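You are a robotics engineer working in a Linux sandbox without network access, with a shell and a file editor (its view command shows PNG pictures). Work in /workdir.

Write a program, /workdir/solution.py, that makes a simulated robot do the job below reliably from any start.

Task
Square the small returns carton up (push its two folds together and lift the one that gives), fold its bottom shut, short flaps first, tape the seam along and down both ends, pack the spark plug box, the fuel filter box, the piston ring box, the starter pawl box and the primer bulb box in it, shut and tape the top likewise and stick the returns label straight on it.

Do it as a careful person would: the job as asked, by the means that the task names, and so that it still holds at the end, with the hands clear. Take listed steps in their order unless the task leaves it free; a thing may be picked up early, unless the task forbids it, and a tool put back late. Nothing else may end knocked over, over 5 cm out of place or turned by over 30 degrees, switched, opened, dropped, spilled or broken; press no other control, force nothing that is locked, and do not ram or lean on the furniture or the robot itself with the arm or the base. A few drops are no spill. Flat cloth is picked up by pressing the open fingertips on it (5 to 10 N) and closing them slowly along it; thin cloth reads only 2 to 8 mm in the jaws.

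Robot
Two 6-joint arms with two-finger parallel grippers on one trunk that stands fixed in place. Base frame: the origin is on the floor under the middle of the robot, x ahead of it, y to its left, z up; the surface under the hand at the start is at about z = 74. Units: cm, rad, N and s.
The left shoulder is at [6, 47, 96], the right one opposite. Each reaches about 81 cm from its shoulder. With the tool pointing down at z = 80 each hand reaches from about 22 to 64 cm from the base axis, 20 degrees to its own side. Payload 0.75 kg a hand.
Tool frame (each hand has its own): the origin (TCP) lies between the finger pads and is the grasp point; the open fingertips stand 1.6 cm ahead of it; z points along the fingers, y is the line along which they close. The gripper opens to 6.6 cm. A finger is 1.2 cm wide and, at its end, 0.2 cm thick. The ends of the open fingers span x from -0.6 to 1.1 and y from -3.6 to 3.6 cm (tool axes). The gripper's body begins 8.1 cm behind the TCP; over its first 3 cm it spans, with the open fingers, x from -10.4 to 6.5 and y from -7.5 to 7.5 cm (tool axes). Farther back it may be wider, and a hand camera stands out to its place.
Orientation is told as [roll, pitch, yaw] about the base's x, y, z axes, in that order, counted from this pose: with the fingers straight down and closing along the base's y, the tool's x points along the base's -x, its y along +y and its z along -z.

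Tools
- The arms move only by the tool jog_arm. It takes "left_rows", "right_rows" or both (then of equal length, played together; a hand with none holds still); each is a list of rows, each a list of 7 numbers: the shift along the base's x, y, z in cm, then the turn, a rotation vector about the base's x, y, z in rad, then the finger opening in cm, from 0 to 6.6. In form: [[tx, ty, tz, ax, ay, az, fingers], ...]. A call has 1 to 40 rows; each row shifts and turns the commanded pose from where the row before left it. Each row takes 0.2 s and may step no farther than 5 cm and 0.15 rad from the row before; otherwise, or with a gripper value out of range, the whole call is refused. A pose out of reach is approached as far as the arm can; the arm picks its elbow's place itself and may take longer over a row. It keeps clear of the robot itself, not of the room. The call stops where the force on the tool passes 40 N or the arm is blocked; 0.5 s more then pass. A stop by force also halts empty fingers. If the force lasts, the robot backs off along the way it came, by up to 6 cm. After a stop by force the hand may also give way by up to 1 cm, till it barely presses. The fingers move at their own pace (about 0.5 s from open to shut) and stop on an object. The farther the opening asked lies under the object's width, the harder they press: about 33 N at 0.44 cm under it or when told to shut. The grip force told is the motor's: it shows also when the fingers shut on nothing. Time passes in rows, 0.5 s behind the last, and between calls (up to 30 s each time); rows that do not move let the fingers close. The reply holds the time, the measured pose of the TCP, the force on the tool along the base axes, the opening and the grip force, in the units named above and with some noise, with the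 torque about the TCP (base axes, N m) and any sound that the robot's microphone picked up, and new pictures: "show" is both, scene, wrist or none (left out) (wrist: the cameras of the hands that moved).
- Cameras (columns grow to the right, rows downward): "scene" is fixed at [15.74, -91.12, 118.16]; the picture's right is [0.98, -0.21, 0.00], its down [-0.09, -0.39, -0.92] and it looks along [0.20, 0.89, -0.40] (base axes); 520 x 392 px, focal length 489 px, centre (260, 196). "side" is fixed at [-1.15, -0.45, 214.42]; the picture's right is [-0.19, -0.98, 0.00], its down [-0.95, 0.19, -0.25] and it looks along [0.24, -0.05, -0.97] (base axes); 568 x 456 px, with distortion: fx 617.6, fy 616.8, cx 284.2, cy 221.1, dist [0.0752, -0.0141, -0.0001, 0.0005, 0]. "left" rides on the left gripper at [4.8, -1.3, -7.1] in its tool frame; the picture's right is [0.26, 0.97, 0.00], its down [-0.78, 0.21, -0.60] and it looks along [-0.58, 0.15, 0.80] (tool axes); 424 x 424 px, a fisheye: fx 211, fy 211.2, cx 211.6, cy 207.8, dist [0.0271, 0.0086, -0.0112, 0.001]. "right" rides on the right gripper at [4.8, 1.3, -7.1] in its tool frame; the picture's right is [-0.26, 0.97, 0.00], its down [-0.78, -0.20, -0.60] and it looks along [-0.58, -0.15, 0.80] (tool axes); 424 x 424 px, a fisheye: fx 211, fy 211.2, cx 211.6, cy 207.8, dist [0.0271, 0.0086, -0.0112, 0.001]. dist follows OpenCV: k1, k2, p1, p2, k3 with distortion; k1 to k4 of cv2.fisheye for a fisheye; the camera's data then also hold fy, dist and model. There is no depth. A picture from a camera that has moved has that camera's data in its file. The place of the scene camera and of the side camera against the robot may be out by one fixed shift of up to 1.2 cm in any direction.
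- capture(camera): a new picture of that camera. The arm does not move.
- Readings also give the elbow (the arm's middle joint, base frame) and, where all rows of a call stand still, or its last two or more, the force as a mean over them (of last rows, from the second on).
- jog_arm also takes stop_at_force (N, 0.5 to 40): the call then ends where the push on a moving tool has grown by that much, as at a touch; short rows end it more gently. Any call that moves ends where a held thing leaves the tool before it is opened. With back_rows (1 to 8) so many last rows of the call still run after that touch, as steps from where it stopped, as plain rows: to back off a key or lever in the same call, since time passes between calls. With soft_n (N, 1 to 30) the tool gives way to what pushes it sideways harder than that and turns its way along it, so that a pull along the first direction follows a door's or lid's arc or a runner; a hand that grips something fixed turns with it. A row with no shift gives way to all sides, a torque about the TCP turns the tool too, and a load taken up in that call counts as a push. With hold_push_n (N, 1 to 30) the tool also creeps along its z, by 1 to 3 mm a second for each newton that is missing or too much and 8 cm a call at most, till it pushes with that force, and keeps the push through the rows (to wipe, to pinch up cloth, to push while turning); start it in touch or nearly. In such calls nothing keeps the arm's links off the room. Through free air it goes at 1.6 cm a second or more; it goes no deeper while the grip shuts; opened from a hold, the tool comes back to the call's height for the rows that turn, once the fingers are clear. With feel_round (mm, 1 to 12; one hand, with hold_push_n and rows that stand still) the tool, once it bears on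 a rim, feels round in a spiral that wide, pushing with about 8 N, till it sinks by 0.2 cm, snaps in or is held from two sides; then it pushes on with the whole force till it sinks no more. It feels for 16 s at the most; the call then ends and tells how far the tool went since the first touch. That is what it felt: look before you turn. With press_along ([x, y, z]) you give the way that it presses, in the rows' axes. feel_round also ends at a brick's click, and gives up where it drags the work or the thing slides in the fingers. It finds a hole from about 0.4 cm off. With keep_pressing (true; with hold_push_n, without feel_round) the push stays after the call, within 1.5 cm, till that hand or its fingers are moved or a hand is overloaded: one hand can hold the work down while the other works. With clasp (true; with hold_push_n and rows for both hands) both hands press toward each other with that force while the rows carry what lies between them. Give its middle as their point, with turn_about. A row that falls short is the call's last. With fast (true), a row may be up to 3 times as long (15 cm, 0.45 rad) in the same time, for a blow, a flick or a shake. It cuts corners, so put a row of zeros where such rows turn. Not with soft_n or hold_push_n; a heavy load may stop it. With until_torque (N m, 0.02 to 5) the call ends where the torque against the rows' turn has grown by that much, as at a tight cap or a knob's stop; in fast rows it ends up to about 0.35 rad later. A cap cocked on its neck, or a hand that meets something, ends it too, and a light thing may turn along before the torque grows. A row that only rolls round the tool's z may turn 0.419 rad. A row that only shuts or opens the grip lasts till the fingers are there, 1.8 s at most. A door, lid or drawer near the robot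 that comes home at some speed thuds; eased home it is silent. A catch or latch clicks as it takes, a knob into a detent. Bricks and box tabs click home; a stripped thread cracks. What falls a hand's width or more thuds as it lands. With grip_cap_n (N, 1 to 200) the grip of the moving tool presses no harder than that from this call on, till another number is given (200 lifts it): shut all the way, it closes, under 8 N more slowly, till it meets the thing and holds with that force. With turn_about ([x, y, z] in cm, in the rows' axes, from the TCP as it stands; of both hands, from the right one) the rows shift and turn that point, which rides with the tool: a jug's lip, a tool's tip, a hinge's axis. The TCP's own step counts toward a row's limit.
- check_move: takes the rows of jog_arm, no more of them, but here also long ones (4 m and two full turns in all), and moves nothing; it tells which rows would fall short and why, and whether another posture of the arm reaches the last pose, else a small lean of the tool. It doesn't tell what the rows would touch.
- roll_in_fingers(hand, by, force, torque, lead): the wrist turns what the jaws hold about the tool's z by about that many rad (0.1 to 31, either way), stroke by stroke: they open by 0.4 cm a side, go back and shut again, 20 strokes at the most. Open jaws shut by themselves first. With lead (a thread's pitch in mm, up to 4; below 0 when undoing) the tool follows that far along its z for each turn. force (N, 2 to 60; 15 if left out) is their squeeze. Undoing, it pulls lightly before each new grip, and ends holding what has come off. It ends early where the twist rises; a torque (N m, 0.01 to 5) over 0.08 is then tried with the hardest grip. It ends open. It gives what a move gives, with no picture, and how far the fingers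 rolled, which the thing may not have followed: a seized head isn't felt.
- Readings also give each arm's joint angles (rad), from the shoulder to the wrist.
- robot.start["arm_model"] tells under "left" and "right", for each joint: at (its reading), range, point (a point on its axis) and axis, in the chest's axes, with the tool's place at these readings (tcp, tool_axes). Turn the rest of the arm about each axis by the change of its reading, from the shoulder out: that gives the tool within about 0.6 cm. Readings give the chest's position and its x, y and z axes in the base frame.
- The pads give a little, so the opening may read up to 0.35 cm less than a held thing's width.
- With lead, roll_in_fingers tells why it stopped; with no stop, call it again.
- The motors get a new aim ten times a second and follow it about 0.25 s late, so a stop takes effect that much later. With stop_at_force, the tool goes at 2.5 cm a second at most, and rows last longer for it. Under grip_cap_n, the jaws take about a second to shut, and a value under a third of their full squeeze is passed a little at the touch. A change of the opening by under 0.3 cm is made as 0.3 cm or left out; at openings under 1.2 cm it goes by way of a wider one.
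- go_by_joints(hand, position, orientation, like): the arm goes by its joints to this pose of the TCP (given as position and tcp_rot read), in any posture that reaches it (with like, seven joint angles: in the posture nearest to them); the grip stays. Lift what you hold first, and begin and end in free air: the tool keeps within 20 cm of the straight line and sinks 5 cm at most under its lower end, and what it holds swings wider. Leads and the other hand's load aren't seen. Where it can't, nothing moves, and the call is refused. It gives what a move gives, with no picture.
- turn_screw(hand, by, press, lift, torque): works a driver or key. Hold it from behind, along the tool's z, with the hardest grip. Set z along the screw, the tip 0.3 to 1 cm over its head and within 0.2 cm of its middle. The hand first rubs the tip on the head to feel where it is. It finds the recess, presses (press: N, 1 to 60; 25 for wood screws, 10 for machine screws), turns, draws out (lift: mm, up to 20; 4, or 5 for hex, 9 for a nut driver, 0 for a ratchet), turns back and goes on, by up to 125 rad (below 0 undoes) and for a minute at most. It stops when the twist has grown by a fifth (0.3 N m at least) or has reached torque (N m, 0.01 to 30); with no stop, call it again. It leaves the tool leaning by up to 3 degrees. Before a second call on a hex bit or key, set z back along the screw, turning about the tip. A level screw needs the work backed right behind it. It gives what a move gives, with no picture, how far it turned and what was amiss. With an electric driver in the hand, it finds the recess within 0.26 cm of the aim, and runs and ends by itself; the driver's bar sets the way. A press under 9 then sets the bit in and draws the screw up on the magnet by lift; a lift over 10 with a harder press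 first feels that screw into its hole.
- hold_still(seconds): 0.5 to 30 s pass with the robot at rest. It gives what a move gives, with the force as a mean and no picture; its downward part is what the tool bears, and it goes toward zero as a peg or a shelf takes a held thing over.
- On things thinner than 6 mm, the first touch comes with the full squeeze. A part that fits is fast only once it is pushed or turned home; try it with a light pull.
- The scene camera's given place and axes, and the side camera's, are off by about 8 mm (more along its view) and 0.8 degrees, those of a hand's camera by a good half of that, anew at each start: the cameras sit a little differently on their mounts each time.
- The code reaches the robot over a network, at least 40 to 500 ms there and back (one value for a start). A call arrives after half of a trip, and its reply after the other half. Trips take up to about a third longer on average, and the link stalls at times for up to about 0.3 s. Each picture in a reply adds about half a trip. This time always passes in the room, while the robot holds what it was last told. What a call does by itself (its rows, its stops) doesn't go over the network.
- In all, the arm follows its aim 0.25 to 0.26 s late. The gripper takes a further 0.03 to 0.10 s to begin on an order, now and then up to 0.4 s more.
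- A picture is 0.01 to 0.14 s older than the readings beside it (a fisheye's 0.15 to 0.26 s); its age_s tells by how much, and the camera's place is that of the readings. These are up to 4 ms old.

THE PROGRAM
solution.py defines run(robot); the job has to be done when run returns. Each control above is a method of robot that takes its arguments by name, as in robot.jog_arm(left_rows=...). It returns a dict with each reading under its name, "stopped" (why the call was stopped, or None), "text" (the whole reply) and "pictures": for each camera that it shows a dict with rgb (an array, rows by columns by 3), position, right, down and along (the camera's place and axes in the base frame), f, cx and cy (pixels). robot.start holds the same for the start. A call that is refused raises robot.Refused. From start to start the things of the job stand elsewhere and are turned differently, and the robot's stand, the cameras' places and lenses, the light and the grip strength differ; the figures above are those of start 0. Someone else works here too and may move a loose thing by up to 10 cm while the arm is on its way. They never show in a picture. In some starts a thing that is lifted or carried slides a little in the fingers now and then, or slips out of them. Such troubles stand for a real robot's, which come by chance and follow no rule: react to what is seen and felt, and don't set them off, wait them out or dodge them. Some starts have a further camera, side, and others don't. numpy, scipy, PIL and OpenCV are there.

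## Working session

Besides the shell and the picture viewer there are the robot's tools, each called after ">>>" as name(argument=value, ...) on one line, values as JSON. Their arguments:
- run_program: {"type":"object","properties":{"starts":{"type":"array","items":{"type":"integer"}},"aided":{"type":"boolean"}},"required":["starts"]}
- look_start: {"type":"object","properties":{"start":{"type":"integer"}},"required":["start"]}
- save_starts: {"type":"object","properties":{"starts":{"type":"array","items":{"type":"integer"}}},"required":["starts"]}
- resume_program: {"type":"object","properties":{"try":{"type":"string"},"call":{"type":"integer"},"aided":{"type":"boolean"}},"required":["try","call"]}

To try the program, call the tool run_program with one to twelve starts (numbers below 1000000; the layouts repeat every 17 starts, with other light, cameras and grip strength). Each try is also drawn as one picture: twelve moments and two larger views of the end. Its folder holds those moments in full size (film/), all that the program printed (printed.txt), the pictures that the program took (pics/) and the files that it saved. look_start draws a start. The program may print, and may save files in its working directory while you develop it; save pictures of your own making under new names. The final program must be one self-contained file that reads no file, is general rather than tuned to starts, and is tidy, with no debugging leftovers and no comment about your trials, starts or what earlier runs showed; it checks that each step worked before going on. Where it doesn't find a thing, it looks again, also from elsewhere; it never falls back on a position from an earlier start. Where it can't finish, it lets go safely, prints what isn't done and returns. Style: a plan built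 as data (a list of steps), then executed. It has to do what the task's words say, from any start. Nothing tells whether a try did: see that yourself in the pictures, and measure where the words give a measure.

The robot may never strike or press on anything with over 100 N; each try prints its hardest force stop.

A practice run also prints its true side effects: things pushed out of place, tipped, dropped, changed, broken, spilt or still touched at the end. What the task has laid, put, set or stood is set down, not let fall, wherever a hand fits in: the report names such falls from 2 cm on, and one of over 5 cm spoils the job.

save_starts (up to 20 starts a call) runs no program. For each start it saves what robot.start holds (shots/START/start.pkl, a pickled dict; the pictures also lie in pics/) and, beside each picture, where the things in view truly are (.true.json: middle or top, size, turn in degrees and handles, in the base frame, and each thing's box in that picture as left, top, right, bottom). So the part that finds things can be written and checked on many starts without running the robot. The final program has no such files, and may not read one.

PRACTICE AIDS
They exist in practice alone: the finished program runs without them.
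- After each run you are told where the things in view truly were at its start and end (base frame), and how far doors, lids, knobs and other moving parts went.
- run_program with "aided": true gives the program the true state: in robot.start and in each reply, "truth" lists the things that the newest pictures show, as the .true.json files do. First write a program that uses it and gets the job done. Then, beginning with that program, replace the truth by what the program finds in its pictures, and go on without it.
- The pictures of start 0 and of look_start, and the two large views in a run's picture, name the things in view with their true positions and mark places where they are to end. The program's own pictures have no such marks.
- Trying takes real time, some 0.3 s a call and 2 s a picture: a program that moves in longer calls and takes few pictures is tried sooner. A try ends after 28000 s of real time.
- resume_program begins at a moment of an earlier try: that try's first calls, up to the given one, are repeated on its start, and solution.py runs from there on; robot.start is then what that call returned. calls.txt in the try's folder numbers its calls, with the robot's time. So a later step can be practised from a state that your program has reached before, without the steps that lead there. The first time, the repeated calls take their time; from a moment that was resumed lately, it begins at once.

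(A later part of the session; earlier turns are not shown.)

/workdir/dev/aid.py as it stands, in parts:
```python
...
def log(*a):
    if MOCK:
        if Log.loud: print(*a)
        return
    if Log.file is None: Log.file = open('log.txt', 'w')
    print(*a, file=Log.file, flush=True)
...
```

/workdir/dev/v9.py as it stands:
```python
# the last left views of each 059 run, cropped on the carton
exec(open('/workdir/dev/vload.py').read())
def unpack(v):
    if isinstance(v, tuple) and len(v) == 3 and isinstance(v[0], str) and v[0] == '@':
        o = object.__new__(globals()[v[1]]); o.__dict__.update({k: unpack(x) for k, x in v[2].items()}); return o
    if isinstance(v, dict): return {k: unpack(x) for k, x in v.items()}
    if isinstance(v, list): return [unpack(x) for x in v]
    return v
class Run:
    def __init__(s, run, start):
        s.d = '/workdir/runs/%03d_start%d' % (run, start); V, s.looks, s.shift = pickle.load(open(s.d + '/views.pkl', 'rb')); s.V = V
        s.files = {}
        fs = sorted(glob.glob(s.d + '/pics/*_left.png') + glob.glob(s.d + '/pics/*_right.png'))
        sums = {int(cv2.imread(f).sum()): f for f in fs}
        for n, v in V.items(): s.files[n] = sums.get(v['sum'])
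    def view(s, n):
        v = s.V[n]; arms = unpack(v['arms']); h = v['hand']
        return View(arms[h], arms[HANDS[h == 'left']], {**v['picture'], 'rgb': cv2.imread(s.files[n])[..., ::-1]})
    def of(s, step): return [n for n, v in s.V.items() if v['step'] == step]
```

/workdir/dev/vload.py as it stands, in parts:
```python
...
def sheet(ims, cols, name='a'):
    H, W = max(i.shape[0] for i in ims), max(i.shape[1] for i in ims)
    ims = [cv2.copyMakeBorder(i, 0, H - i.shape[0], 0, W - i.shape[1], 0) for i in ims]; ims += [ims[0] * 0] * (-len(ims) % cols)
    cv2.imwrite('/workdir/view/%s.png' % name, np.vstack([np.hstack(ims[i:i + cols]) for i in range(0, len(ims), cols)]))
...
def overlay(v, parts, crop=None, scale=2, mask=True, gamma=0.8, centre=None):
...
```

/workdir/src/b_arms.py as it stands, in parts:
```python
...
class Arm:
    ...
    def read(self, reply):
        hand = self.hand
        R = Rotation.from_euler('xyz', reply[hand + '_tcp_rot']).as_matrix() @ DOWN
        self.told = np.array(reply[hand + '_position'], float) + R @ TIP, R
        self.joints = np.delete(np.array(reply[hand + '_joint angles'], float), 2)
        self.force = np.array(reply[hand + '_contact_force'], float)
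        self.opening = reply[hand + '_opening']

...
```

>>> run_program(starts=[1,7,10,4,6,8,9,11], aided=true)

```text
start 1: the program ran to its end; ended at 291 s after 163 calls; force stops 0; side effects: none; picture: runs/060_start1/film.png
truly, at the start (base frame, cm): small returns carton middle [41.2, 9.1, 74.4], turned -101.0 degrees; spark plug box middle [42.3, 30.4, 75.4], turned -99.0 degrees; small returns carton inside top [36.8, 9.9, 82.0], turned -101.0 degrees; fuel filter box middle [34.1, 49.3, 75.7], turned 3.0 degrees; piston ring box middle [31.2, -24.3, 75.0], turned 103.0 degrees; starter pawl box middle [35.1, -42.3, 75.2], turned -14.0 degrees; primer bulb box middle [41.1, -24.6, 75.6], turned -73.0 degrees; returns label middle [53.1, 40.4, 81.5], turned -114.0 degrees; small returns carton back wall middle [38.2, -5.6, 75.3], turned to 178.0 degrees (shut 90.0, open 0.0); small returns carton back bottom flap middle [29.5, -3.9, 75.3], turned to 0.0 degrees (shut 90.0, open 0.0); small returns carton left bottom flap middle [33.5, 14.2, 75.0], turned to 0.0 degrees (shut 90.0, open 0.0); small returns carton left wall middle [41.8, 12.5, 75.0], turned to 2.0 degrees (shut 90.0, open 0.0); small returns carton back top flap middle [46.9, -7.4, 75.3], turned to 0.0 degrees (shut 90.0, open 0.0); small returns carton front bottom flap middle [32.4, 10.8, 74.4], turned to 0.0 degrees (shut 90.0, open 0.0); small returns carton left top flap middle [50.2, 10.8, 75.0], turned to 0.0 degrees (shut 90.0, open 0.0); small returns carton front top flap middle [49.9, 7.3, 74.4], turned to 0.0 degrees (shut 90.0, open 0.0)
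truly, at the end (base frame, cm): small returns carton middle [40.7, 10.1, 74.4], turned -92.0 degrees; spark plug box middle [42.3, 30.4, 75.4], turned -99.0 degrees; small returns carton inside top [36.3, 10.2, 82.0], turned -92.0 degrees; fuel filter box middle [34.1, 49.3, 75.7], turned 3.0 degrees; piston ring box middle [31.2, -24.3, 75.0], turned 103.0 degrees; starter pawl box middle [35.1, -42.3, 75.2], turned -14.0 degrees; primer bulb box middle [41.1, -24.6, 75.6], turned -73.0 degrees; returns label middle [53.1, 40.4, 81.5], turned -114.0 degrees; label feeder middle [55.5, 39.3, 77.7], turned -114.0 degrees; red tape gun middle [53.4, -26.1, 76.9], turned 10.0 degrees; small returns carton left top flap middle [49.3, 13.4, 75.8], turned to 0.0 degrees (shut 90.0, open 0.0); small returns carton left wall middle [40.8, 13.7, 75.8], turned to 7.6 degrees (shut 90.0, open 0.0); small returns carton front top flap middle [49.6, 9.8, 74.4], turned to 0.1 degrees (shut 90.0, open 0.0); small returns carton right top flap middle [48.7, -8.6, 75.4], turned to 0.0 degrees (shut 90.0, open 0.0); small returns carton left bottom flap middle [32.3, 13.9, 75.8], turned to -0.1 degrees (shut 90.0, open 0.0); small returns carton right wall middle [40.2, -8.4, 75.4], turned to 7.6 degrees (shut 90.0, open 0.0)
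truly, parts that move: small returns carton back wall turns from 90 (shut) to 0 (open) degrees: 178 at the start, 142.3 to 178 on the way, 172.4 at the end; small returns carton back bottom flap turns from 90 (shut) to 0 (open) degrees: 0 at the start, 0 to 0 on the way, 0 at the end; small returns carton left bottom flap turns from 90 (shut) to 0 (open) degrees: 0 at the start, -0.1 to 0 on the way, -0.1 at the end; small returns carton left wall turns from 90 (shut) to 0 (open) degrees: 2 at the start, 2 to 37.7 on the way, 7.6 at the end; small returns carton back top flap turns from 90 (shut) to 0 (open) degrees: 0 at the start, 0 to 0 on the way, 0 at the end; small returns carton front bottom flap turns from 90 (shut) to 0 (open) degrees: 0 at the start, 0 to 0.4 on the way, 0.3 at the end; small returns carton left top flap turns from 90 (shut) to 0 (open) degrees: 0 at the start, 0 to 0 on the way, 0 at the end; small returns carton front top flap turns from 90 (shut) to 0 (open) degrees: 0 at the start, 0 to 0.1 on the way, 0.1 at the end
get rea[mat [42.  6.]] 
FAILED open #163: Failed('the flat carton does not open') share 0.18; share 0.09; share 0.01; moved flat c [0.4 1.4 0.1]; share 0.00; moved flat c [0.1 0.6 0.8]; moved flat c [-0.1  0.   0.2]; moved flat c [ 0.  0. -0.]; moved flat c [-0. -0. -0.] END open #163 t290

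start 7: the program ran to its end; ended at 186 s after 115 calls; force stops 0; side effects: none; picture: runs/060_start7/film.png
truly, at the start (base frame, cm): small returns carton middle [41.7, 0.2, 74.4], turned -72.0 degrees; spark plug box middle [35.0, 43.2, 75.3], turned 165.0 degrees; small returns carton inside top [37.4, -1.2, 82.1], turned -72.0 degrees; fuel filter box middle [29.5, 34.4, 75.7], turned 8.0 degrees; piston ring box middle [24.3, -25.4, 75.0], turned 45.0 degrees; starter pawl box middle [25.9, -40.3, 75.2], turned -37.0 degrees; primer bulb box middle [33.8, -28.0, 75.6], turned -103.0 degrees; returns label middle [49.0, 34.7, 81.5], turned -88.0 degrees; small returns carton back bottom flap middle [37.7, -16.8, 75.3], turned to 0.0 degrees (shut 90.0, open 0.0); small returns carton front bottom flap middle [33.2, -2.5, 74.4], turned to 0.0 degrees (shut 90.0, open 0.0); small returns carton left bottom flap middle [32.5, 1.0, 75.0], turned to 0.0 degrees (shut 90.0, open 0.0); small returns carton back wall middle [46.2, -14.1, 75.3], turned to 178.0 degrees (shut 90.0, open 0.0); small returns carton left wall middle [40.6, 3.5, 75.0], turned to 2.0 degrees (shut 90.0, open 0.0); small returns carton back top flap middle [54.7, -11.5, 75.3], turned to 0.0 degrees (shut 90.0, open 0.0); small returns carton front top flap middle [50.1, 2.8, 74.4], turned to 0.0 degrees (shut 90.0, open 0.0); small returns carton left top flap middle [48.7, 6.1, 75.0], turned to 0.0 degrees (shut 90.0, open 0.0)
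truly, at the end (base frame, cm): small returns carton middle [36.7, 9.5, 74.4], turned -91.0 degrees; spark plug box middle [35.0, 43.2, 75.3], turned 165.0 degrees; small returns carton inside top [32.2, 9.6, 82.0], turned -91.0 degrees; fuel filter box middle [29.5, 34.4, 75.7], turned 8.0 degrees; piston ring box middle [24.3, -25.4, 75.0], turned 45.0 degrees; starter pawl box middle [25.9, -40.3, 75.2], turned -37.0 degrees; primer bulb box middle [33.0, -28.0, 75.6], turned -92.0 degrees; returns label middle [49.0, 34.7, 81.5], turned -88.0 degrees; label feeder middle [51.6, 34.8, 77.7], turned -88.0 degrees; red tape gun middle [48.4, -31.1, 76.9], turned 10.0 degrees; small returns carton left top flap middle [45.2, 13.0, 75.5], turned to 0.0 degrees (shut 90.0, open 0.0); small returns carton left wall middle [36.7, 13.1, 75.5], turned to 5.3 degrees (shut 90.0, open 0.0); small returns carton right top flap middle [44.9, -9.1, 75.1], turned to -0.0 degrees (shut 90.0, open 0.0); small returns carton front top flap middle [45.6, 9.4, 74.4], turned to 0.1 degrees (shut 90.0, open 0.0); small returns carton back top flap middle [45.4, -5.5, 76.2], turned to 0.0 degrees (shut 90.0, open 0.0); small returns carton right wall middle [36.4, -9.0, 75.1], turned to 5.3 degrees (shut 90.0, open 0.0)
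truly, parts that move: small returns carton back bottom flap turns from 90 (shut) to 0 (open) degrees: 0 at the start, 0 to 0 on the way, 0 at the end; small returns carton front bottom flap turns from 90 (shut) to 0 (open) degrees: 0 at the start, 0 to 0.6 on the way, 0.5 at the end; small returns carton left bottom flap turns from 90 (shut) to 0 (open) degrees: 0 at the start, 0 to 0 on the way, 0 at the end; small returns carton back wall turns from 90 (shut) to 0 (open) degrees: 178 at the start, 142.3 to 178 on the way, 174.7 at the end; small returns carton left wall turns from 90 (shut) to 0 (open) degrees: 2 at the start, 2 to 37.7 on the way, 5.3 at the end; small returns carton back top flap turns from 90 (shut) to 0 (open) degrees: 0 at the start, 0 to 0 on the way, 0 at the end; small returns carton front top flap turns from 90 (shut) to 0 (open) degrees: 0 at the start, 0 to 0.1 on the way, 0.1 at the end; small returns carton left top flap turns from 90 (shut) to 0 (open) degrees: 0 at the start, 0 to 0 on the way, 0 at the end
get rea[mat [38.  1.]] 
FAILED open #115: Failed('the flat carton does not open') share 0.00; moved flat c [ 0.2 -0.1 -0.6]; moved flat c [ 0.2 -0.1 -0.4]; moved flat c [ 0.3 -0.1 -0.5]; moved flat c [ 0.3 -0.1  0.3]; moved flat c [ 0.2 -0.1 -0.5] END open #115 t186

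start 10: the program ran to its end; ended at 169 s after 115 calls; force stops 0; side effects: none; picture: runs/060_start10/film.png
truly, at the start (base frame, cm): spark plug box middle [37.8, 34.9, 75.3], turned 106.0 degrees; small returns carton inside top [42.1, 8.0, 82.0], turned -108.0 degrees; fuel filter box middle [31.4, 31.0, 75.7], turned -97.0 degrees; piston ring box middle [34.5, -25.6, 75.0], turned -96.0 degrees; starter pawl box middle [45.4, -49.0, 75.2], turned -117.0 degrees; primer bulb box middle [51.5, -24.9, 75.6], turned -64.0 degrees; returns label middle [47.6, 37.8, 81.5], turned -115.0 degrees; small returns carton back bottom flap middle [33.2, -4.9, 75.3], turned to 0.0 degrees (shut 90.0, open 0.0); small returns carton right bottom flap middle [32.4, -8.3, 74.6], turned to -0.0 degrees (shut 90.0, open 0.0); small returns carton back wall middle [41.6, -7.7, 75.3], turned to 178.0 degrees (shut 90.0, open 0.0); small returns carton front bottom flap middle [37.9, 9.3, 74.4], turned to 0.0 degrees (shut 90.0, open 0.0); label feeder middle [50.0, 36.7, 77.7], turned -115.0 degrees; small returns carton left bottom flap middle [39.4, 12.6, 75.0], turned to 0.0 degrees (shut 90.0, open 0.0); small returns carton back top flap middle [50.0, -10.5, 75.3], turned to 0.0 degrees (shut 90.0, open 0.0); small returns carton left wall middle [47.4, 9.9, 75.0], turned to 2.0 degrees (shut 90.0, open 0.0); small returns carton front top flap middle [54.7, 3.8, 74.4], turned to 0.0 degrees (shut 90.0, open 0.0)
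truly, at the end (base frame, cm): small returns carton middle [43.1, 9.7, 74.4], turned -91.0 degrees; spark plug box middle [37.8, 34.9, 75.3], turned 106.0 degrees; small returns carton inside top [38.6, 9.8, 82.0], turned -91.0 degrees; fuel filter box middle [31.4, 31.0, 75.7], turned -97.0 degrees; piston ring box middle [34.5, -25.6, 75.0], turned -96.0 degrees; starter pawl box middle [45.4, -49.0, 75.2], turned -117.0 degrees; primer bulb box middle [51.5, -24.9, 75.6], turned -64.0 degrees; returns label middle [47.6, 37.8, 81.5], turned -115.0 degrees; label feeder middle [50.0, 36.7, 77.7], turned -115.0 degrees; red tape gun middle [58.4, -31.1, 76.9], turned 10.0 degrees; small returns carton left wall middle [43.2, 13.3, 75.9], turned to 8.9 degrees (shut 90.0, open 0.0); small returns carton left top flap middle [51.7, 13.1, 75.9], turned to 0.0 degrees (shut 90.0, open 0.0); small returns carton left bottom flap middle [34.7, 13.5, 75.9], turned to 0.0 degrees (shut 90.0, open 0.0); small returns carton right top flap middle [51.2, -8.9, 75.5], turned to 0.0 degrees (shut 90.0, open 0.0); small returns carton front top flap middle [52.0, 9.5, 74.4], turned to 0.0 degrees (shut 90.0, open 0.0); small returns carton right wall middle [42.7, -8.8, 75.5], turned to 8.9 degrees (shut 90.0, open 0.0)
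truly, parts that move: small returns carton back bottom flap turns from 90 (shut) to 0 (open) degrees: 0 at the start, 0 to 0 on the way, 0 at the end; small returns carton right bottom flap turns from 90 (shut) to 0 (open) degrees: -0 at the start, -0 to 0.1 on the way, 0.1 at the end; small returns carton back wall turns from 90 (shut) to 0 (open) degrees: 178 at the start, 146.4 to 178 on the way, 171.1 at the end; small returns carton front bottom flap turns from 90 (shut) to 0 (open) degrees: 0 at the start, 0 to 0.3 on the way, 0.3 at the end; small returns carton left bottom flap turns from 90 (shut) to 0 (open) degrees: 0 at the start, 0 to 0 on the way, 0 at the end; small returns carton back top flap turns from 90 (shut) to 0 (open) degrees: 0 at the start, 0 to 0 on the way, 0 at the end; small returns carton left wall turns from 90 (shut) to 0 (open) degrees: 2 at the start, 2 to 33.6 on the way, 8.9 at the end; small returns carton front top flap turns from 90 (shut) to 0 (open) degrees: 0 at the start, 0 to 0 on the way, 0 at the end
get rea[mat [48.  1.]] 
FAILED open #115: Failed('the flat carton is not to be seen') share 0.02; moved flat c [-0.1 -0.1 -0.5]; moved flat c [-0.   0.  -0.9]; share 0.00 END open #115 t168

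start 4: the program ran to its end; ended at 176 s after 115 calls; force stops 0; side effects: none; picture: runs/060_start4/film.png
truly, at the start (base frame, cm): small returns carton middle [44.0, 10.3, 74.4], turned -84.0 degrees; spark plug box middle [36.2, 46.0, 75.3], turned 42.0 degrees; small returns carton inside top [39.6, 9.8, 82.0], turned -84.0 degrees; fuel filter box middle [29.5, 30.5, 75.7], turned -3.0 degrees; piston ring box middle [29.7, -22.9, 75.0], turned 47.0 degrees; starter pawl box middle [32.0, -32.2, 75.2], turned 131.0 degrees; primer bulb box middle [40.9, -22.3, 75.6], turned -67.0 degrees; returns label middle [60.4, 35.6, 81.5], turned -61.0 degrees; small returns carton left wall middle [43.6, 13.8, 75.0], turned to 2.0 degrees (shut 90.0, open 0.0); small returns carton left bottom flap middle [35.2, 12.8, 75.0], turned to 0.0 degrees (shut 90.0, open 0.0); small returns carton left top flap middle [52.0, 14.7, 75.0], turned to 0.0 degrees (shut 90.0, open 0.0); small returns carton front bottom flap middle [35.2, 9.3, 74.4], turned to 0.0 degrees (shut 90.0, open 0.0); small returns carton back bottom flap middle [36.9, -5.6, 75.3], turned to 0.0 degrees (shut 90.0, open 0.0); small returns carton front top flap middle [52.8, 11.3, 74.4], turned to 0.0 degrees (shut 90.0, open 0.0); small returns carton back wall middle [45.7, -4.6, 75.3], turned to 178.0 degrees (shut 90.0, open 0.0); label feeder middle [62.6, 36.8, 77.7], turned -61.0 degrees
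truly, at the end (base frame, cm): small returns carton middle [41.3, 12.4, 74.4], turned -90.0 degrees; spark plug box middle [36.2, 46.0, 75.3], turned 42.0 degrees; small returns carton inside top [36.8, 12.4, 82.0], turned -90.0 degrees; fuel filter box middle [29.5, 30.5, 75.7], turned -3.0 degrees; piston ring box middle [29.7, -22.9, 75.0], turned 47.0 degrees; starter pawl box middle [32.0, -32.2, 75.2], turned 131.0 degrees; primer bulb box middle [40.9, -22.3, 75.6], turned -67.0 degrees; returns label middle [60.4, 35.6, 81.5], turned -61.0 degrees; red tape gun middle [53.4, -26.1, 76.9], turned 10.0 degrees; label feeder middle [62.6, 36.8, 77.7], turned -61.0 degrees; small returns carton left top flap middle [49.8, 15.9, 75.4], turned to 0.0 degrees (shut 90.0, open 0.0); small returns carton left wall middle [41.3, 15.9, 75.4], turned to 4.9 degrees (shut 90.0, open 0.0); small returns carton front top flap middle [50.2, 12.4, 74.4], turned to 0.0 degrees (shut 90.0, open 0.0); small returns carton left bottom flap middle [32.8, 15.9, 75.4], turned to 0.0 degrees (shut 90.0, open 0.0); small returns carton right top flap middle [49.8, -6.1, 75.0], turned to -0.0 degrees (shut 90.0, open 0.0); small returns carton front bottom flap middle [32.4, 12.4, 74.4], turned to 0.1 degrees (shut 90.0, open 0.0)
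truly, parts that move: small returns carton left wall turns from 90 (shut) to 0 (open) degrees: 2 at the start, 2 to 36.5 on the way, 4.9 at the end; small returns carton left bottom flap turns from 90 (shut) to 0 (open) degrees: 0 at the start, 0 to 0 on the way, 0 at the end; small returns carton left top flap turns from 90 (shut) to 0 (open) degrees: 0 at the start, 0 to 0 on the way, 0 at the end; small returns carton front bottom flap turns from 90 (shut) to 0 (open) degrees: 0 at the start, 0 to 0.1 on the way, 0.1 at the end; small returns carton back bottom flap turns from 90 (shut) to 0 (open) degrees: 0 at the start, 0 to 0 on the way, 0 at the end; small returns carton front top flap turns from 90 (shut) to 0 (open) degrees: 0 at the start, 0 to 0 on the way, 0 at the end; small returns carton back wall turns from 90 (shut) to 0 (open) degrees: 178 at the start, 143.5 to 178 on the way, 175.1 at the end; small returns carton back top flap turns from 90 (shut) to 0 (open) degrees: 0 at the start, 0 to 0 on the way, 0 at the end
get rea[mat [42.  6.]] 
FAILED open #115: Failed('the flat carton does not open') THING MISSEEN flat carton [ 0.4 -0.4  0.2]; share 0.00; moved flat c [-0.2 -0.1  0. ]; moved flat c [ 0.4  0.  -0.3]; moved flat c [ 0.4 -0.1  0.2]; moved flat c [ 0.4 -0.1 -0. ]; moved flat c [ 0.4  0.1 -0.3] END open #115 t176

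start 6: the program ran to its end; ended at 228 s after 156 calls; force stops 0; side effects: none; picture: runs/060_start6/film.png
truly, at the start (base frame, cm): small returns carton middle [45.4, 12.6, 74.4], turned -76.0 degrees; spark plug box middle [31.7, 45.7, 75.3], turned 146.0 degrees; small returns carton inside top [41.1, 11.5, 82.0], turned -76.0 degrees; fuel filter box middle [40.7, 32.1, 75.7], turned -123.0 degrees; piston ring box middle [31.5, -22.4, 75.0], turned -79.0 degrees; starter pawl box middle [30.8, -31.2, 75.2], turned -94.0 degrees; primer bulb box middle [37.8, -39.0, 75.6], turned 86.0 degrees; returns label middle [52.6, 39.0, 81.5], turned -121.0 degrees; small returns carton left wall middle [44.5, 16.0, 75.0], turned to 2.0 degrees (shut 90.0, open 0.0); small returns carton left bottom flap middle [36.3, 13.8, 75.0], turned to 0.0 degrees (shut 90.0, open 0.0); small returns carton back bottom flap middle [40.6, -4.2, 75.3], turned to 0.0 degrees (shut 90.0, open 0.0); small returns carton left top flap middle [52.8, 18.1, 75.0], turned to 0.0 degrees (shut 90.0, open 0.0); small returns carton front bottom flap middle [36.8, 10.3, 74.4], turned to 0.0 degrees (shut 90.0, open 0.0); small returns carton front top flap middle [54.0, 14.8, 74.4], turned to 0.0 degrees (shut 90.0, open 0.0); label feeder middle [54.8, 37.7, 77.7], turned -121.0 degrees; small returns carton back wall middle [49.2, -1.9, 75.3], turned to 178.0 degrees (shut 90.0, open 0.0)
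truly, at the end (base frame, cm): small returns carton middle [39.1, 12.3, 74.4], turned -90.0 degrees; spark plug box middle [31.7, 45.7, 75.3], turned 146.0 degrees; small returns carton inside top [34.7, 12.3, 82.0], turned -90.0 degrees; fuel filter box middle [40.7, 32.1, 75.7], turned -123.0 degrees; piston ring box middle [31.5, -22.4, 75.0], turned -79.0 degrees; starter pawl box middle [30.8, -31.2, 75.2], turned -94.0 degrees; primer bulb box middle [37.8, -39.0, 75.6], turned 86.0 degrees; returns label middle [52.6, 39.0, 81.5], turned -121.0 degrees; label feeder middle [54.8, 37.7, 77.7], turned -121.0 degrees; red tape gun middle [53.4, -26.1, 76.9], turned 10.0 degrees; small returns carton left top flap middle [47.6, 15.8, 75.2], turned to -0.1 degrees (shut 90.0, open 0.0); small returns carton left wall middle [39.1, 15.9, 75.2], turned to 3.7 degrees (shut 90.0, open 0.0); small returns carton front top flap middle [48.0, 12.3, 74.4], turned to 0.3 degrees (shut 90.0, open 0.0); small returns carton left bottom flap middle [30.6, 15.9, 75.2], turned to 0.0 degrees (shut 90.0, open 0.0); small returns carton right top flap middle [47.6, -6.2, 74.9], turned to 0.0 degrees (shut 90.0, open 0.0); small returns carton right wall middle [39.1, -6.2, 74.9], turned to 3.7 degrees (shut 90.0, open 0.0)
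truly, parts that move: small returns carton left wall turns from 90 (shut) to 0 (open) degrees: 2 at the start, 2 to 37.9 on the way, 3.7 at the end; small returns carton left bottom flap turns from 90 (shut) to 0 (open) degrees: 0 at the start, 0 to 0 on the way, 0 at the end; small returns carton back bottom flap turns from 90 (shut) to 0 (open) degrees: 0 at the start, 0 to 0 on the way, 0 at the end; small returns carton left top flap turns from 90 (shut) to 0 (open) degrees: 0 at the start, -0.1 to 0 on the way, -0.1 at the end; small returns carton front bottom flap turns from 90 (shut) to 0 (open) degrees: 0 at the start, 0 to 0.2 on the way, 0.2 at the end; small returns carton front top flap turns from 90 (shut) to 0 (open) degrees: 0 at the start, 0 to 0.3 on the way, 0.3 at the end; small returns carton back wall turns from 90 (shut) to 0 (open) degrees: 178 at the start, 142.1 to 178 on the way, 176.3 at the end; small returns carton right bottom flap turns from 90 (shut) to 0 (open) degrees: -0 at the start, -0 to -0 on the way, 0 at the end
get rea[mat [42.  6.]] 
FAILED open #156: Failed('the flat carton does not open') share 0.05; moved flat c [ 0.  -0.  -0.3]; share 0.04; moved flat c [ 0.3  0.3 -0. ]; share 0.00; moved flat c [0.2 0.6 0.1]; moved flat c [ 0.5 -0.1 -0.2]; moved flat c [-0.  -0.  -0.3] END open #156 t228

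start 8: the program ran to its end; ended at 280 s after 156 calls; force stops 0; side effects: none; picture: runs/060_start8/film.png
truly, at the start (base frame, cm): small returns carton middle [42.0, 11.6, 74.4], turned -78.0 degrees; spark plug box middle [28.6, 40.2, 75.3], turned -65.0 degrees; small returns carton inside top [37.6, 10.7, 82.0], turned -78.0 degrees; fuel filter box middle [43.2, 37.0, 75.7], turned -46.0 degrees; piston ring box middle [30.2, -23.0, 75.0], turned -11.0 degrees; starter pawl box middle [29.1, -30.6, 75.2], turned 13.0 degrees; primer bulb box middle [31.9, -41.1, 75.6], turned -17.0 degrees; returns label middle [58.3, 35.8, 81.5], turned -69.0 degrees; small returns carton back bottom flap middle [36.4, -4.9, 75.3], turned to 0.0 degrees (shut 90.0, open 0.0); small returns carton back wall middle [45.1, -3.1, 75.3], turned to 178.0 degrees (shut 90.0, open 0.0); small returns carton front bottom flap middle [33.3, 9.7, 74.4], turned to 0.0 degrees (shut 90.0, open 0.0); small returns carton back top flap middle [53.8, -1.2, 75.3], turned to 0.0 degrees (shut 90.0, open 0.0); small returns carton left bottom flap middle [33.0, 13.3, 75.0], turned to 0.0 degrees (shut 90.0, open 0.0); small returns carton left wall middle [41.3, 15.0, 75.0], turned to 2.0 degrees (shut 90.0, open 0.0); small returns carton left top flap middle [49.6, 16.8, 75.0], turned to 0.0 degrees (shut 90.0, open 0.0); small returns carton front top flap middle [50.7, 13.4, 74.4], turned to 0.0 degrees (shut 90.0, open 0.0)
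truly, at the end (base frame, cm): small returns carton middle [39.0, 12.1, 74.4], turned -90.0 degrees; spark plug box middle [28.6, 40.2, 75.3], turned -65.0 degrees; small returns carton inside top [34.6, 12.1, 82.0], turned -90.0 degrees; fuel filter box middle [43.2, 37.0, 75.7], turned -46.0 degrees; piston ring box middle [30.2, -23.0, 75.0], turned -11.0 degrees; starter pawl box middle [29.1, -30.6, 75.2], turned 13.0 degrees; primer bulb box middle [31.9, -41.1, 75.6], turned -17.0 degrees; returns label middle [58.3, 35.8, 81.5], turned -69.0 degrees; small returns carton left wall middle [39.0, 15.7, 75.6], turned to 6.3 degrees (shut 90.0, open 0.0); small returns carton right wall middle [39.0, -6.4, 75.2], turned to 6.3 degrees (shut 90.0, open 0.0); small returns carton left top flap middle [47.5, 15.7, 75.6], turned to -0.1 degrees (shut 90.0, open 0.0); small returns carton left bottom flap middle [30.5, 15.7, 75.6], turned to 0.0 degrees (shut 90.0, open 0.0); small returns carton right bottom flap middle [30.5, -6.4, 75.2], turned to 0.0 degrees (shut 90.0, open 0.0); small returns carton back wall middle [39.0, -2.8, 76.4], turned to 173.7 degrees (shut 90.0, open 0.0); small returns carton right top flap middle [47.5, -6.4, 75.2], turned to 0.0 degrees (shut 90.0, open 0.0); small returns carton front top flap middle [47.9, 12.1, 74.4], turned to 0.3 degrees (shut 90.0, open 0.0)
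truly, parts that move: small returns carton back bottom flap turns from 90 (shut) to 0 (open) degrees: 0 at the start, 0 to 0 on the way, 0 at the end; small returns carton back wall turns from 90 (shut) to 0 (open) degrees: 178 at the start, 142.1 to 178 on the way, 173.7 at the end; small returns carton front bottom flap turns from 90 (shut) to 0 (open) degrees: 0 at the start, 0 to 0.1 on the way, 0.1 at the end; small returns carton back top flap turns from 90 (shut) to 0 (open) degrees: 0 at the start, 0 to 0 on the way, 0 at the end; small returns carton left bottom flap turns from 90 (shut) to 0 (open) degrees: 0 at the start, 0 to 0 on the way, 0 at the end; small returns carton left wall turns from 90 (shut) to 0 (open) degrees: 2 at the start, 2 to 37.8 on the way, 6.3 at the end; small returns carton left top flap turns from 90 (shut) to 0 (open) degrees: 0 at the start, -0.1 to 0 on the way, -0.1 at the end; small returns carton front top flap turns from 90 (shut) to 0 (open) degrees: 0 at the start, 0 to 0.3 on the way, 0.3 at the end
get rea[mat [42.  6.]] 
FAILED open #156: Failed('the flat carton does not open') THING MISSEEN flat carton [0.3 0.2 0.3]; share 0.04; moved flat c [-0.  -0.1 -0.4]; share 0.00; moved flat c [0.5 1.8 0.3]; share 0.00; moved flat c [0.3 0.9 0. ]; moved flat c [-0.  -0.   0.1]; share 0.00 END open #156 t280

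start 9: the program ran to its end; ended at 190 s after 114 calls; force stops 0; side effects: none; picture: runs/060_start9/film.png
truly, at the start (base frame, cm): small returns carton middle [48.3, 4.8, 74.4], turned -102.0 degrees; spark plug box middle [37.6, 31.2, 75.3], turned 34.0 degrees; small returns carton inside top [44.0, 5.8, 82.0], turned -102.0 degrees; fuel filter box middle [46.5, 29.9, 75.7], turned -96.0 degrees; piston ring box middle [31.6, -23.7, 75.0], turned -168.0 degrees; starter pawl box middle [37.1, -32.1, 75.2], turned -93.0 degrees; primer bulb box middle [47.7, -24.9, 75.6], turned -89.0 degrees; returns label middle [60.0, 33.9, 81.5], turned -71.0 degrees; small returns carton back bottom flap middle [36.4, -7.9, 75.3], turned to 0.0 degrees (shut 90.0, open 0.0); small returns carton left bottom flap middle [40.8, 10.1, 75.0], turned to 0.0 degrees (shut 90.0, open 0.0); small returns carton right bottom flap middle [36.0, -11.4, 74.6], turned to -0.0 degrees (shut 90.0, open 0.0); small returns carton back wall middle [45.1, -9.8, 75.3], turned to 178.0 degrees (shut 90.0, open 0.0); small returns carton front bottom flap middle [39.6, 6.7, 74.4], turned to 0.0 degrees (shut 90.0, open 0.0); small returns carton left wall middle [49.1, 8.3, 75.0], turned to 2.0 degrees (shut 90.0, open 0.0); small returns carton back top flap middle [53.8, -11.7, 75.3], turned to 0.0 degrees (shut 90.0, open 0.0); small returns carton left top flap middle [57.4, 6.4, 75.0], turned to 0.0 degrees (shut 90.0, open 0.0)
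truly, at the end (base frame, cm): small returns carton middle [47.2, 6.9, 74.4], turned -91.0 degrees; spark plug box middle [37.6, 31.2, 75.3], turned 34.0 degrees; small returns carton inside top [42.7, 7.0, 82.0], turned -91.0 degrees; fuel filter box middle [46.5, 29.9, 75.7], turned -96.0 degrees; piston ring box middle [31.6, -23.7, 75.0], turned -168.0 degrees; starter pawl box middle [37.1, -32.1, 75.2], turned -93.0 degrees; primer bulb box middle [47.7, -24.9, 75.6], turned -89.0 degrees; returns label middle [60.0, 33.9, 81.5], turned -71.0 degrees; red tape gun middle [58.4, -31.1, 76.9], turned 10.0 degrees; label feeder middle [62.5, 34.7, 77.7], turned -71.0 degrees; small returns carton right wall middle [46.9, -11.6, 74.9], turned to 3.9 degrees (shut 90.0, open 0.0); small returns carton right top flap middle [55.4, -11.7, 74.9], turned to -0.0 degrees (shut 90.0, open 0.0); small returns carton left wall middle [47.3, 10.5, 75.3], turned to 3.9 degrees (shut 90.0, open 0.0); small returns carton left top flap middle [55.8, 10.3, 75.3], turned to 0.0 degrees (shut 90.0, open 0.0); small returns carton back wall middle [47.0, -8.0, 75.8], turned to 176.1 degrees (shut 90.0, open 0.0); small returns carton right bottom flap middle [38.4, -11.4, 74.9], turned to 0.1 degrees (shut 90.0, open 0.0)
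truly, parts that move: small returns carton back bottom flap turns from 90 (shut) to 0 (open) degrees: 0 at the start, 0 to 0 on the way, 0 at the end; small returns carton left bottom flap turns from 90 (shut) to 0 (open) degrees: 0 at the start, 0 to 0 on the way, 0 at the end; small returns carton right bottom flap turns from 90 (shut) to 0 (open) degrees: -0 at the start, -0 to 0.1 on the way, 0.1 at the end; small returns carton back wall turns from 90 (shut) to 0 (open) degrees: 178 at the start, 153.6 to 178 on the way, 176.1 at the end; small returns carton front bottom flap turns from 90 (shut) to 0 (open) degrees: 0 at the start, 0 to 0.4 on the way, 0.4 at the end; small returns carton left wall turns from 90 (shut) to 0 (open) degrees: 2 at the start, 2 to 26.4 on the way, 3.9 at the end; small returns carton back top flap turns from 90 (shut) to 0 (open) degrees: 0 at the start, 0 to 0 on the way, 0 at the end; small returns carton left top flap turns from 90 (shut) to 0 (open) degrees: 0 at the start, 0 to 0 on the way, 0 at the end
get rea[mat [47.  1.]] 
FAILED open #114: Failed('the flat carton does not open') share 0.00; moved flat c [-0.1 -0.  -0.1]; moved flat c [-0.1 -0.1 -0.2]; moved flat c [-0.1  0.1 -0.1]; moved flat c [-0.2 -0.1 -0.1]; moved flat c [-0.2 -0.1 -0.3] END open #114 t189

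start 11: the program ran to its end; ended at 366 s after 165 calls; force stops 0; side effects: none; picture: runs/060_start11/film.png
truly, at the start (base frame, cm): small returns carton middle [41.8, 5.5, 74.4], turned -70.0 degrees; spark plug box middle [37.8, 33.6, 75.3], turned 152.0 degrees; small returns carton inside top [37.6, 4.0, 82.0], turned -70.0 degrees; fuel filter box middle [48.3, 31.3, 75.7], turned 54.0 degrees; piston ring box middle [34.4, -22.8, 75.1], turned 41.0 degrees; starter pawl box middle [36.2, -46.4, 75.2], turned -115.0 degrees; primer bulb box middle [46.8, -27.2, 75.6], turned -101.0 degrees; returns label middle [58.9, 33.6, 81.5], turned -72.0 degrees; small returns carton left bottom flap middle [32.6, 5.9, 75.0], turned to 0.0 degrees (shut 90.0, open 0.0); small returns carton left wall middle [40.6, 8.8, 75.0], turned to 2.0 degrees (shut 90.0, open 0.0); small returns carton back bottom flap middle [38.6, -11.6, 75.3], turned to 0.0 degrees (shut 90.0, open 0.0); small returns carton front bottom flap middle [33.5, 2.5, 74.4], turned to 0.0 degrees (shut 90.0, open 0.0); small returns carton left top flap middle [48.6, 11.7, 75.0], turned to 0.0 degrees (shut 90.0, open 0.0); small returns carton back wall middle [46.9, -8.6, 75.3], turned to 178.0 degrees (shut 90.0, open 0.0); small returns carton front top flap middle [50.2, 8.5, 74.4], turned to 0.0 degrees (shut 90.0, open 0.0); small returns carton back top flap middle [55.3, -5.6, 75.3], turned to 0.0 degrees (shut 90.0, open 0.0)
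truly, at the end (base frame, cm): small returns carton middle [44.2, 8.4, 74.4], turned -88.0 degrees; spark plug box middle [37.8, 33.6, 75.3], turned 152.0 degrees; small returns carton inside top [39.8, 8.2, 82.0], turned -88.0 degrees; fuel filter box middle [48.3, 31.3, 75.7], turned 54.0 degrees; piston ring box middle [34.1, -22.9, 75.1], turned 45.0 degrees; starter pawl box middle [36.2, -46.4, 75.2], turned -115.0 degrees; primer bulb box middle [46.8, -27.2, 75.6], turned -101.0 degrees; returns label middle [58.9, 33.6, 81.5], turned -72.0 degrees; small returns carton right bottom flap middle [36.5, -10.4, 74.6], turned to 0.0 degrees (shut 90.0, open 0.0); small returns carton back bottom flap middle [36.0, -6.9, 75.3], turned to 0.0 degrees (shut 90.0, open 0.0); small returns carton left bottom flap middle [35.6, 11.6, 75.0], turned to 0.0 degrees (shut 90.0, open 0.0); small returns carton front bottom flap middle [35.3, 8.1, 74.4], turned to 0.1 degrees (shut 90.0, open 0.0); small returns carton left wall middle [44.1, 11.9, 75.0], turned to 2.0 degrees (shut 90.0, open 0.0); small returns carton right wall middle [45.0, -10.1, 74.6], turned to 2.0 degrees (shut 90.0, open 0.0); small returns carton back wall middle [44.9, -6.5, 75.3], turned to 178.0 degrees (shut 90.0, open 0.0); small returns carton left top flap middle [52.5, 12.3, 75.0], turned to 0.0 degrees (shut 90.0, open 0.0)
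truly, parts that move: small returns carton left bottom flap turns from 90 (shut) to 0 (open) degrees: 0 at the start, 0 to 0 on the way, 0 at the end; small returns carton left wall turns from 90 (shut) to 0 (open) degrees: 2 at the start, 2 to 2 on the way, 2 at the end; small returns carton back bottom flap turns from 90 (shut) to 0 (open) degrees: 0 at the start, 0 to 0 on the way, 0 at the end; small returns carton front bottom flap turns from 90 (shut) to 0 (open) degrees: 0 at the start, 0 to 0.1 on the way, 0.1 at the end; small returns carton left top flap turns from 90 (shut) to 0 (open) degrees: 0 at the start, 0 to 0 on the way, 0 at the end; small returns carton back wall turns from 90 (shut) to 0 (open) degrees: 178 at the start, 178 to 178 on the way, 178 at the end; small returns carton front top flap turns from 90 (shut) to 0 (open) degrees: 0 at the start, 0 to 0 on the way, 0 at the end; small returns carton back top flap turns from 90 (shut) to 0 (open) degrees: 0 at the start, 0 to 0 on the way, 0 at the end
get rea[mat [47.  1.]] open[share 1.00] stand[a2; MISSEEN [-4.8  0.9] yaw-2 ang71 flap0 s0.08] square[a2; MISSEEN [-4.5  1.3] yaw-1 ang93 flap0 s0.08] short1[a2/0/0; MISSEEN [-5.7  0.7] yaw-2 ang89 flap93 s0.11] 
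FAILED swing #165: Failed('the carton does not turn') a2; MISSEEN [-4.6  1.1] yaw5 ang89 flap0 s0.08; a2; MISSEEN [-0.7  2.1] yaw42 ang89 flap0 s0.06; a2; MISSEEN [-0.6  2.1] yaw42 ang89 flap0 s0.06; a2; MISSEEN [-0.6  2. ] yaw42 ang89 flap0 s0.07; a2; MISSEEN [-4.4  1.1] yaw8 ang88 flap0 s0.07; a2; MISSEEN [-0.6  2. ] yaw42 ang88 flap0 s0.06; a2; MISSEEN [-0.6  2. ] yaw43 ang88 flap0 s0.07 END swing #165 t365
```

```bash
cd /workdir && cat > dev/t1.py <<'E'
exec(open('/workdir/dev/v9.py').read())
ims=[]
for st in (1,7,10,4,6,8,9,11):
    r=Run(60,st); L=open(r.d+'/log.txt').read().split('\n')
    ks=[i for i,l in enumerate(L) if '* share' in l]
    for j,i in enumerate(ks[:2]):
        n=int(L[i-1].split()[0][1:]); T=r.V[n]['truth']
        print(st,n,[t.get('now') for k,t in T.items() if k.endswith('t wall')][:1], T.get('carton',{}).get('tilt'))
        if j==0 or st in (10,): 
            for l in L[i-4:i-1]: print('    ',re.sub(r' o6\.\d+| r\d+ ',' ',l)[9:130])
        if j==0 and st in (1,7,9,11): ims.append(overlay(r.view(n),None,scale=0.85,mask=False,gamma=0.7))
sheet(ims,4)
E
python dev/t1.py
```

```text
1 52 [37.6] 1
     og l[41.3 22.4 74.5] e[ 0.1 -0.1  0.2] F[-5  4  6]  r[ 39.9 -17.1  74.9] e[-0.1  0.1  0.1] F[-3 -2  3]   
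     og l[41.5 22.5 74.5] e[0.3 0.  0.2] F[-3  7  7]  r[ 40.3 -15.4  74.7] e[ 0.2 -0.6 -0.1] F[-5 -9  5]   
     og l[41.7 22.8 74.5] e[0.5 0.4 0.2] F[0 8 8]  r[ 40.7 -12.   83.2] e[ 0.5 -0.4 -0. ] F[ 4 -4  0]   
1 75 [37.7] 1
7 54 [37.7] 1
     og l[36.9 21.1 74.5] e[-0.1 -0.1  0.3] F[-7  7 10]  r[ 36.8 -18.4  75.2] e[0.  0.  0.3] F[-3 -1  2]   
     og l[37.  21.3 74.5] e[0.1 0.1 0.2] F[-5  6  9]  r[ 36.9 -16.6  74.7] e[ 0.1 -0.6 -0.1] F[ -3 -12   4]   
     og l[37.2 21.7 74.5] e[0.2 0.5 0.1] F[ 0 11  8]  r[ 37.1 -13.1  83.4] e[ 0.3 -0.2  0.2] F[ 3 -5 -2]   
10 52 [31.4] 1
     og l[43.5 20.9 74.6] e[-0.2 -0.1  0.3] F[-5  4  6]  r[ 43.3 -18.6  74.8] e[-0.2  0.  -0.1] F[-5 -2  2]   
     og l[43.6 21.  74.6] e[-0.   0.   0.3] F[-3  5  6]  r[ 43.7 -16.8  74.7] e[ 0.3 -0.6 -0.1] F[-4 -7  5]   
     og l[43.8 21.6 74.5] e[0.2 0.7 0.2] F[2 7 5]  r[ 43.8 -13.8  82.7] e[ 0.3 -0.7 -0.5] F[ 3 -3 -2]   
10 96 [33.6] 2
     jog l[43.9 21.2 74.6] e[0.1 0.1 0.3] F[-6  6  9]  r[ 43.4 -18.5  75.1] e[ 0.  -0.1 -0. ] F[-4 -1  2]   
     jog l[43.9 21.2 74.6] e[0.2 0.1 0.3] F[-9  8 11]  r[ 43.6 -16.5  75. ] e[ 0.2 -0.4 -0.1] F[-5 -4  4]   
     jog l[44.2 21.5 74.6] e[0.5 0.4 0.2] F[-1  6  9]  r[ 43.7 -13.4  83.1] e[ 0.3 -0.5 -0.2] F[ 2 -2 -2]   
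4 54 [36.5] 1
     og l[42.2 23.7 74.6] e[0.1 0.  0.3] F[-5  4  6]  r[ 41.8 -15.7  75.2] e[-0.   0.3  0.3] F[-1 -2  2]   
     og l[42.5 24.  74.6] e[0.3 0.3 0.3] F[-3  6  7]  r[ 41.9 -14.   74.8] e[ 0.  -0.5 -0. ] F[-4 -9  4]   
     og l[42.6 24.4 74.7] e[0.5 0.8 0.3] F[2 5 2]  r[ 42.  -10.6  83.1] e[ 0.1 -0.2 -0.1] F[ 4 -2 -2]   
6 54 [37.9] 1
     og l[39.  24.7 74.5] e[-0.   0.1  0.2] F[-5  4  8]  r[ 38.8 -14.9  75.2] e[0.  0.1 0.3] F[-2 -2  4]   
     og l[39.1 24.7 74.5] e[0.1 0.1 0.2] F[-4  5  8]  r[ 39.1 -13.2  74.8] e[ 0.3 -0.5 -0. ] F[-2 -8  1]   
     og l[39.2 25.  74.6] e[0.2 0.4 0.2] F[1 6 4]  r[39.2 -9.8 83.3] e[ 0.4 -0.3  0.1] F[ 4 -2 -2]   
6 88 [37.7] 0
8 54 [29.3] 2
     og l[39.2 24.5 74.5] e[-0.1  0.1  0.2] F[-4  3  5]  r[ 40.3 -15.4  75. ] e[-0.  -0.2  0.1] F[-2 -1  2]   
     og l[39.3 24.5 74.4] e[-0.   0.2  0.1] F[-2  2  3]  r[ 40.1 -13.2  74.7] e[-0.1 -0.4 -0.1] F[-3 -5  2]   
     jog l[39.5 25.  74.5] e[0.1 0.7 0.1] F[0 6 6]  r[ 40.5 -10.4  83.1] e[ 0.3 -0.7 -0. ] F[ 4 -3 -3]   
8 87 [32.5] 2
9 53 [26.4] 3
     og l[47.3 18.1 74.6] e[ 0.1 -0.   0.3] F[-3  2  2]  r[ 46.7 -21.5  75. ] e[-0.1 -0.   0.1] F[-3 -1  1]   
     og l[47.4 18.3 74.5] e[0.3 0.2 0.2] F[-2  3  4]  r[ 46.9 -19.6  74.7] e[ 0.1 -0.5 -0.1] F[-5 -4  1]   
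     og l[47.7 18.9 74.6] e[0.6 0.8 0.2] F[0 7 3]  r[ 47.4 -17.   82.9] e[ 0.5 -1.  -0.3] F[ 4 -5 -2]   
11 54 [2.0] 0
     og l[43.7 20.1 74.4] e[ 0.1 -0.1  0.1] F[-4  2  2]  r[ 45.8 -19.4  75. ] e[ 0.  -0.   0.2] F[-3 -2  2]   
     og l[43.9 20.3 74.4] e[0.3 0.1 0.1] F[-4  5  5]  r[ 45.9 -17.7  74.8] e[ 0.3 -0.7  0. ] F[-4 -7  3]   
     og l[43.9 20.1 74.7] e[ 0.3 -0.1  0.3] F[2 0 2]  r[ 45.4 -13.9  83.2] e[-0.  -0.1  0.1] F[ 4  2 -2]   
```

View /workdir/view/a.png

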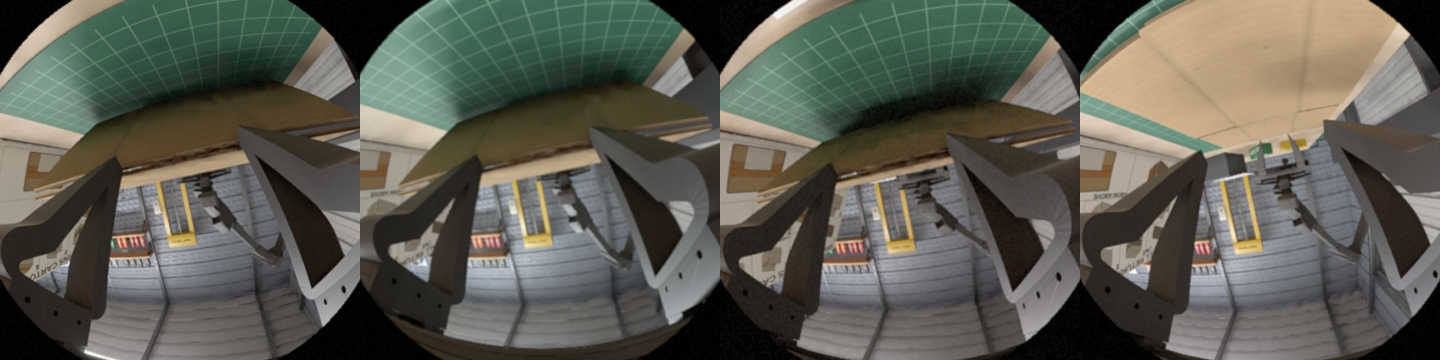

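```bash
cd /workdir && cat > dev/t1.py <<'E'
exec(open('/workdir/dev/v9.py').read())
for st in (11,7):
    r=Run(60,st)
    for n in r.of('open'):
        T=r.V[n]['truth']; t=T.get('carton back wall')
        if t and 44<n<56: print(st,n,r.V[n]['hand'], np.array(t['centre'])+r.shift, t['axis'], np.array(t['pivot'])+r.shift)
    print(r.shift)
E
python dev/t1.py; grep -E "THING|refit" runs/060_start11/log.txt | head; awk '/^#4[4-9] |^#5[0-3] /' runs/060_start11/log.txt | cut -c1-150;  grep -E "THING|refit" runs/060_start7/log.txt | head -14
```

```text
11 45 left [45.23 -6.68 75.3 ] [-1.0, -0.06, 0.0] [ 45.83 -17.68  75.1 ]
11 46 right [45.23 -6.68 75.3 ] [-1.0, -0.06, 0.0] [ 45.83 -17.68  75.1 ]
11 54 right [45.33 -6.48 75.3 ] [-1.0, -0.04, 0.0] [ 45.73 -17.48  75.1 ]
[0.43 0.02 0.  ]
7 45 left [37.02 -6.1  75.3 ] [-1.0, 0.0, 0.0] [ 37.02 -17.1   75.1 ]
7 46 right [37.02 -6.1  75.3 ] [-1.0, 0.0, 0.0] [ 37.02 -17.1   75.1 ]
7 54 right [37.12 -1.7  84.  ] [-1.0, 0.01, -0.01] [ 37.02 -12.7   83.7 ]
[0.52 0.   0.  ]
   refit support 0.47
   THING flat carton [44.8 -1.5 20. ] -> [44.9 -1.6 19. ] error [-0.  -0.1 -0.8]
   refit support 0.48
   THING flat carton [44.4  0.5  0. ] -> [44.8  0.7  3.3] error [-0.  -0.1 -0.2]
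   refit support 0.36
   THING flat carton [44.8  0.7  3.3] -> [44.7  0.6  3.2] error [-0.1 -0.2 -0.3]
#44 t84 jog l[43.2 20.4 80.4] e[-0.4  0.1  0.1] r0 F[-4  2  1] o6.60 r[ 45.7 -19.3  81.2] e[-0.2 -0.   0.3] r0 F[-5 -2  1] o6.60  
#45 view left
#46 view right
#47 t86 jog l[43.5 20.2 75.7] e[-0.1  0.  -0. ] r0 F[-2  1  1] o6.60 r[ 45.9 -19.4  76.5] e[0.1 0.  0.2] r1 F[2 1 2] o6.60  
#48 t87 jog r[ 45.8 -19.5  76.2] e[ 0.  -0.2 -0.1] r0 F[-1  0  2] o6.60  
#49 t88 jog r[ 45.6 -19.3  76.2] e[-0.2  0.1 -0.1] r0 F[ 4  1 -2] o6.60  
#50 t89 jog r[ 45.8 -19.4  76.4] e[ 0.1 -0.   0.1] r0 F[ 4  2 -1] o6.60  
#51 t91 jog l[43.7 20.1 74.4] e[ 0.1 -0.1  0.1] r0 F[-4  2  2] o6.60 r[ 45.8 -19.4  75. ] e[ 0.  -0.   0.2] r0 F[-3 -2  2] o6.60  
#52 t93 jog l[43.9 20.3 74.4] e[0.3 0.1 0.1] r0 F[-4  5  5] o6.60 r[ 45.9 -17.7  74.8] e[ 0.3 -0.7  0. ] r1 F[-4 -7  3] o6.60  
#53 t97 jog l[43.9 20.1 74.7] e[ 0.3 -0.1  0.3] r0 F[2 0 2] o6.60 r[ 45.4 -13.9  83.2] e[-0.  -0.1  0.1] r0 F[ 4  2 -2] o6.60  
   refit support 0.44
   THING flat carton [44.4 -7.  17.7] -> [44.4 -6.9 17.6] error [-0.1  0.   0. ]
   refit support 0.51
   THING flat carton [36.4  1.5  0. ] -> [37.   1.3 -0.1] error [-0.  -0.1 -0.1]
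   refit support 0.39
   THING flat carton [37.   1.3 -0.1] -> [36.9  1.5 -0.3] error [-0.2  0.2 -0.3]
   refit support 0.37
   THING flat carton [36.9  1.5 -0.3] -> [37.2  2.  -0.3] error [ 0.1 -0.1  0.3]
   refit support 0.22
   THING flat carton [37.2  2.  -0.3] -> [37.4  1.9 -0.9] error None
   refit support 0.36
   THING flat carton [37.4  1.9 -0.9] -> [37.2  2.  -0.7] error [ 0.1 -0.1 -0.1]
   refit support 0.21
   THING flat carton [37.2  2.  -0.7] -> [37.5  1.9 -1.1] error None
```

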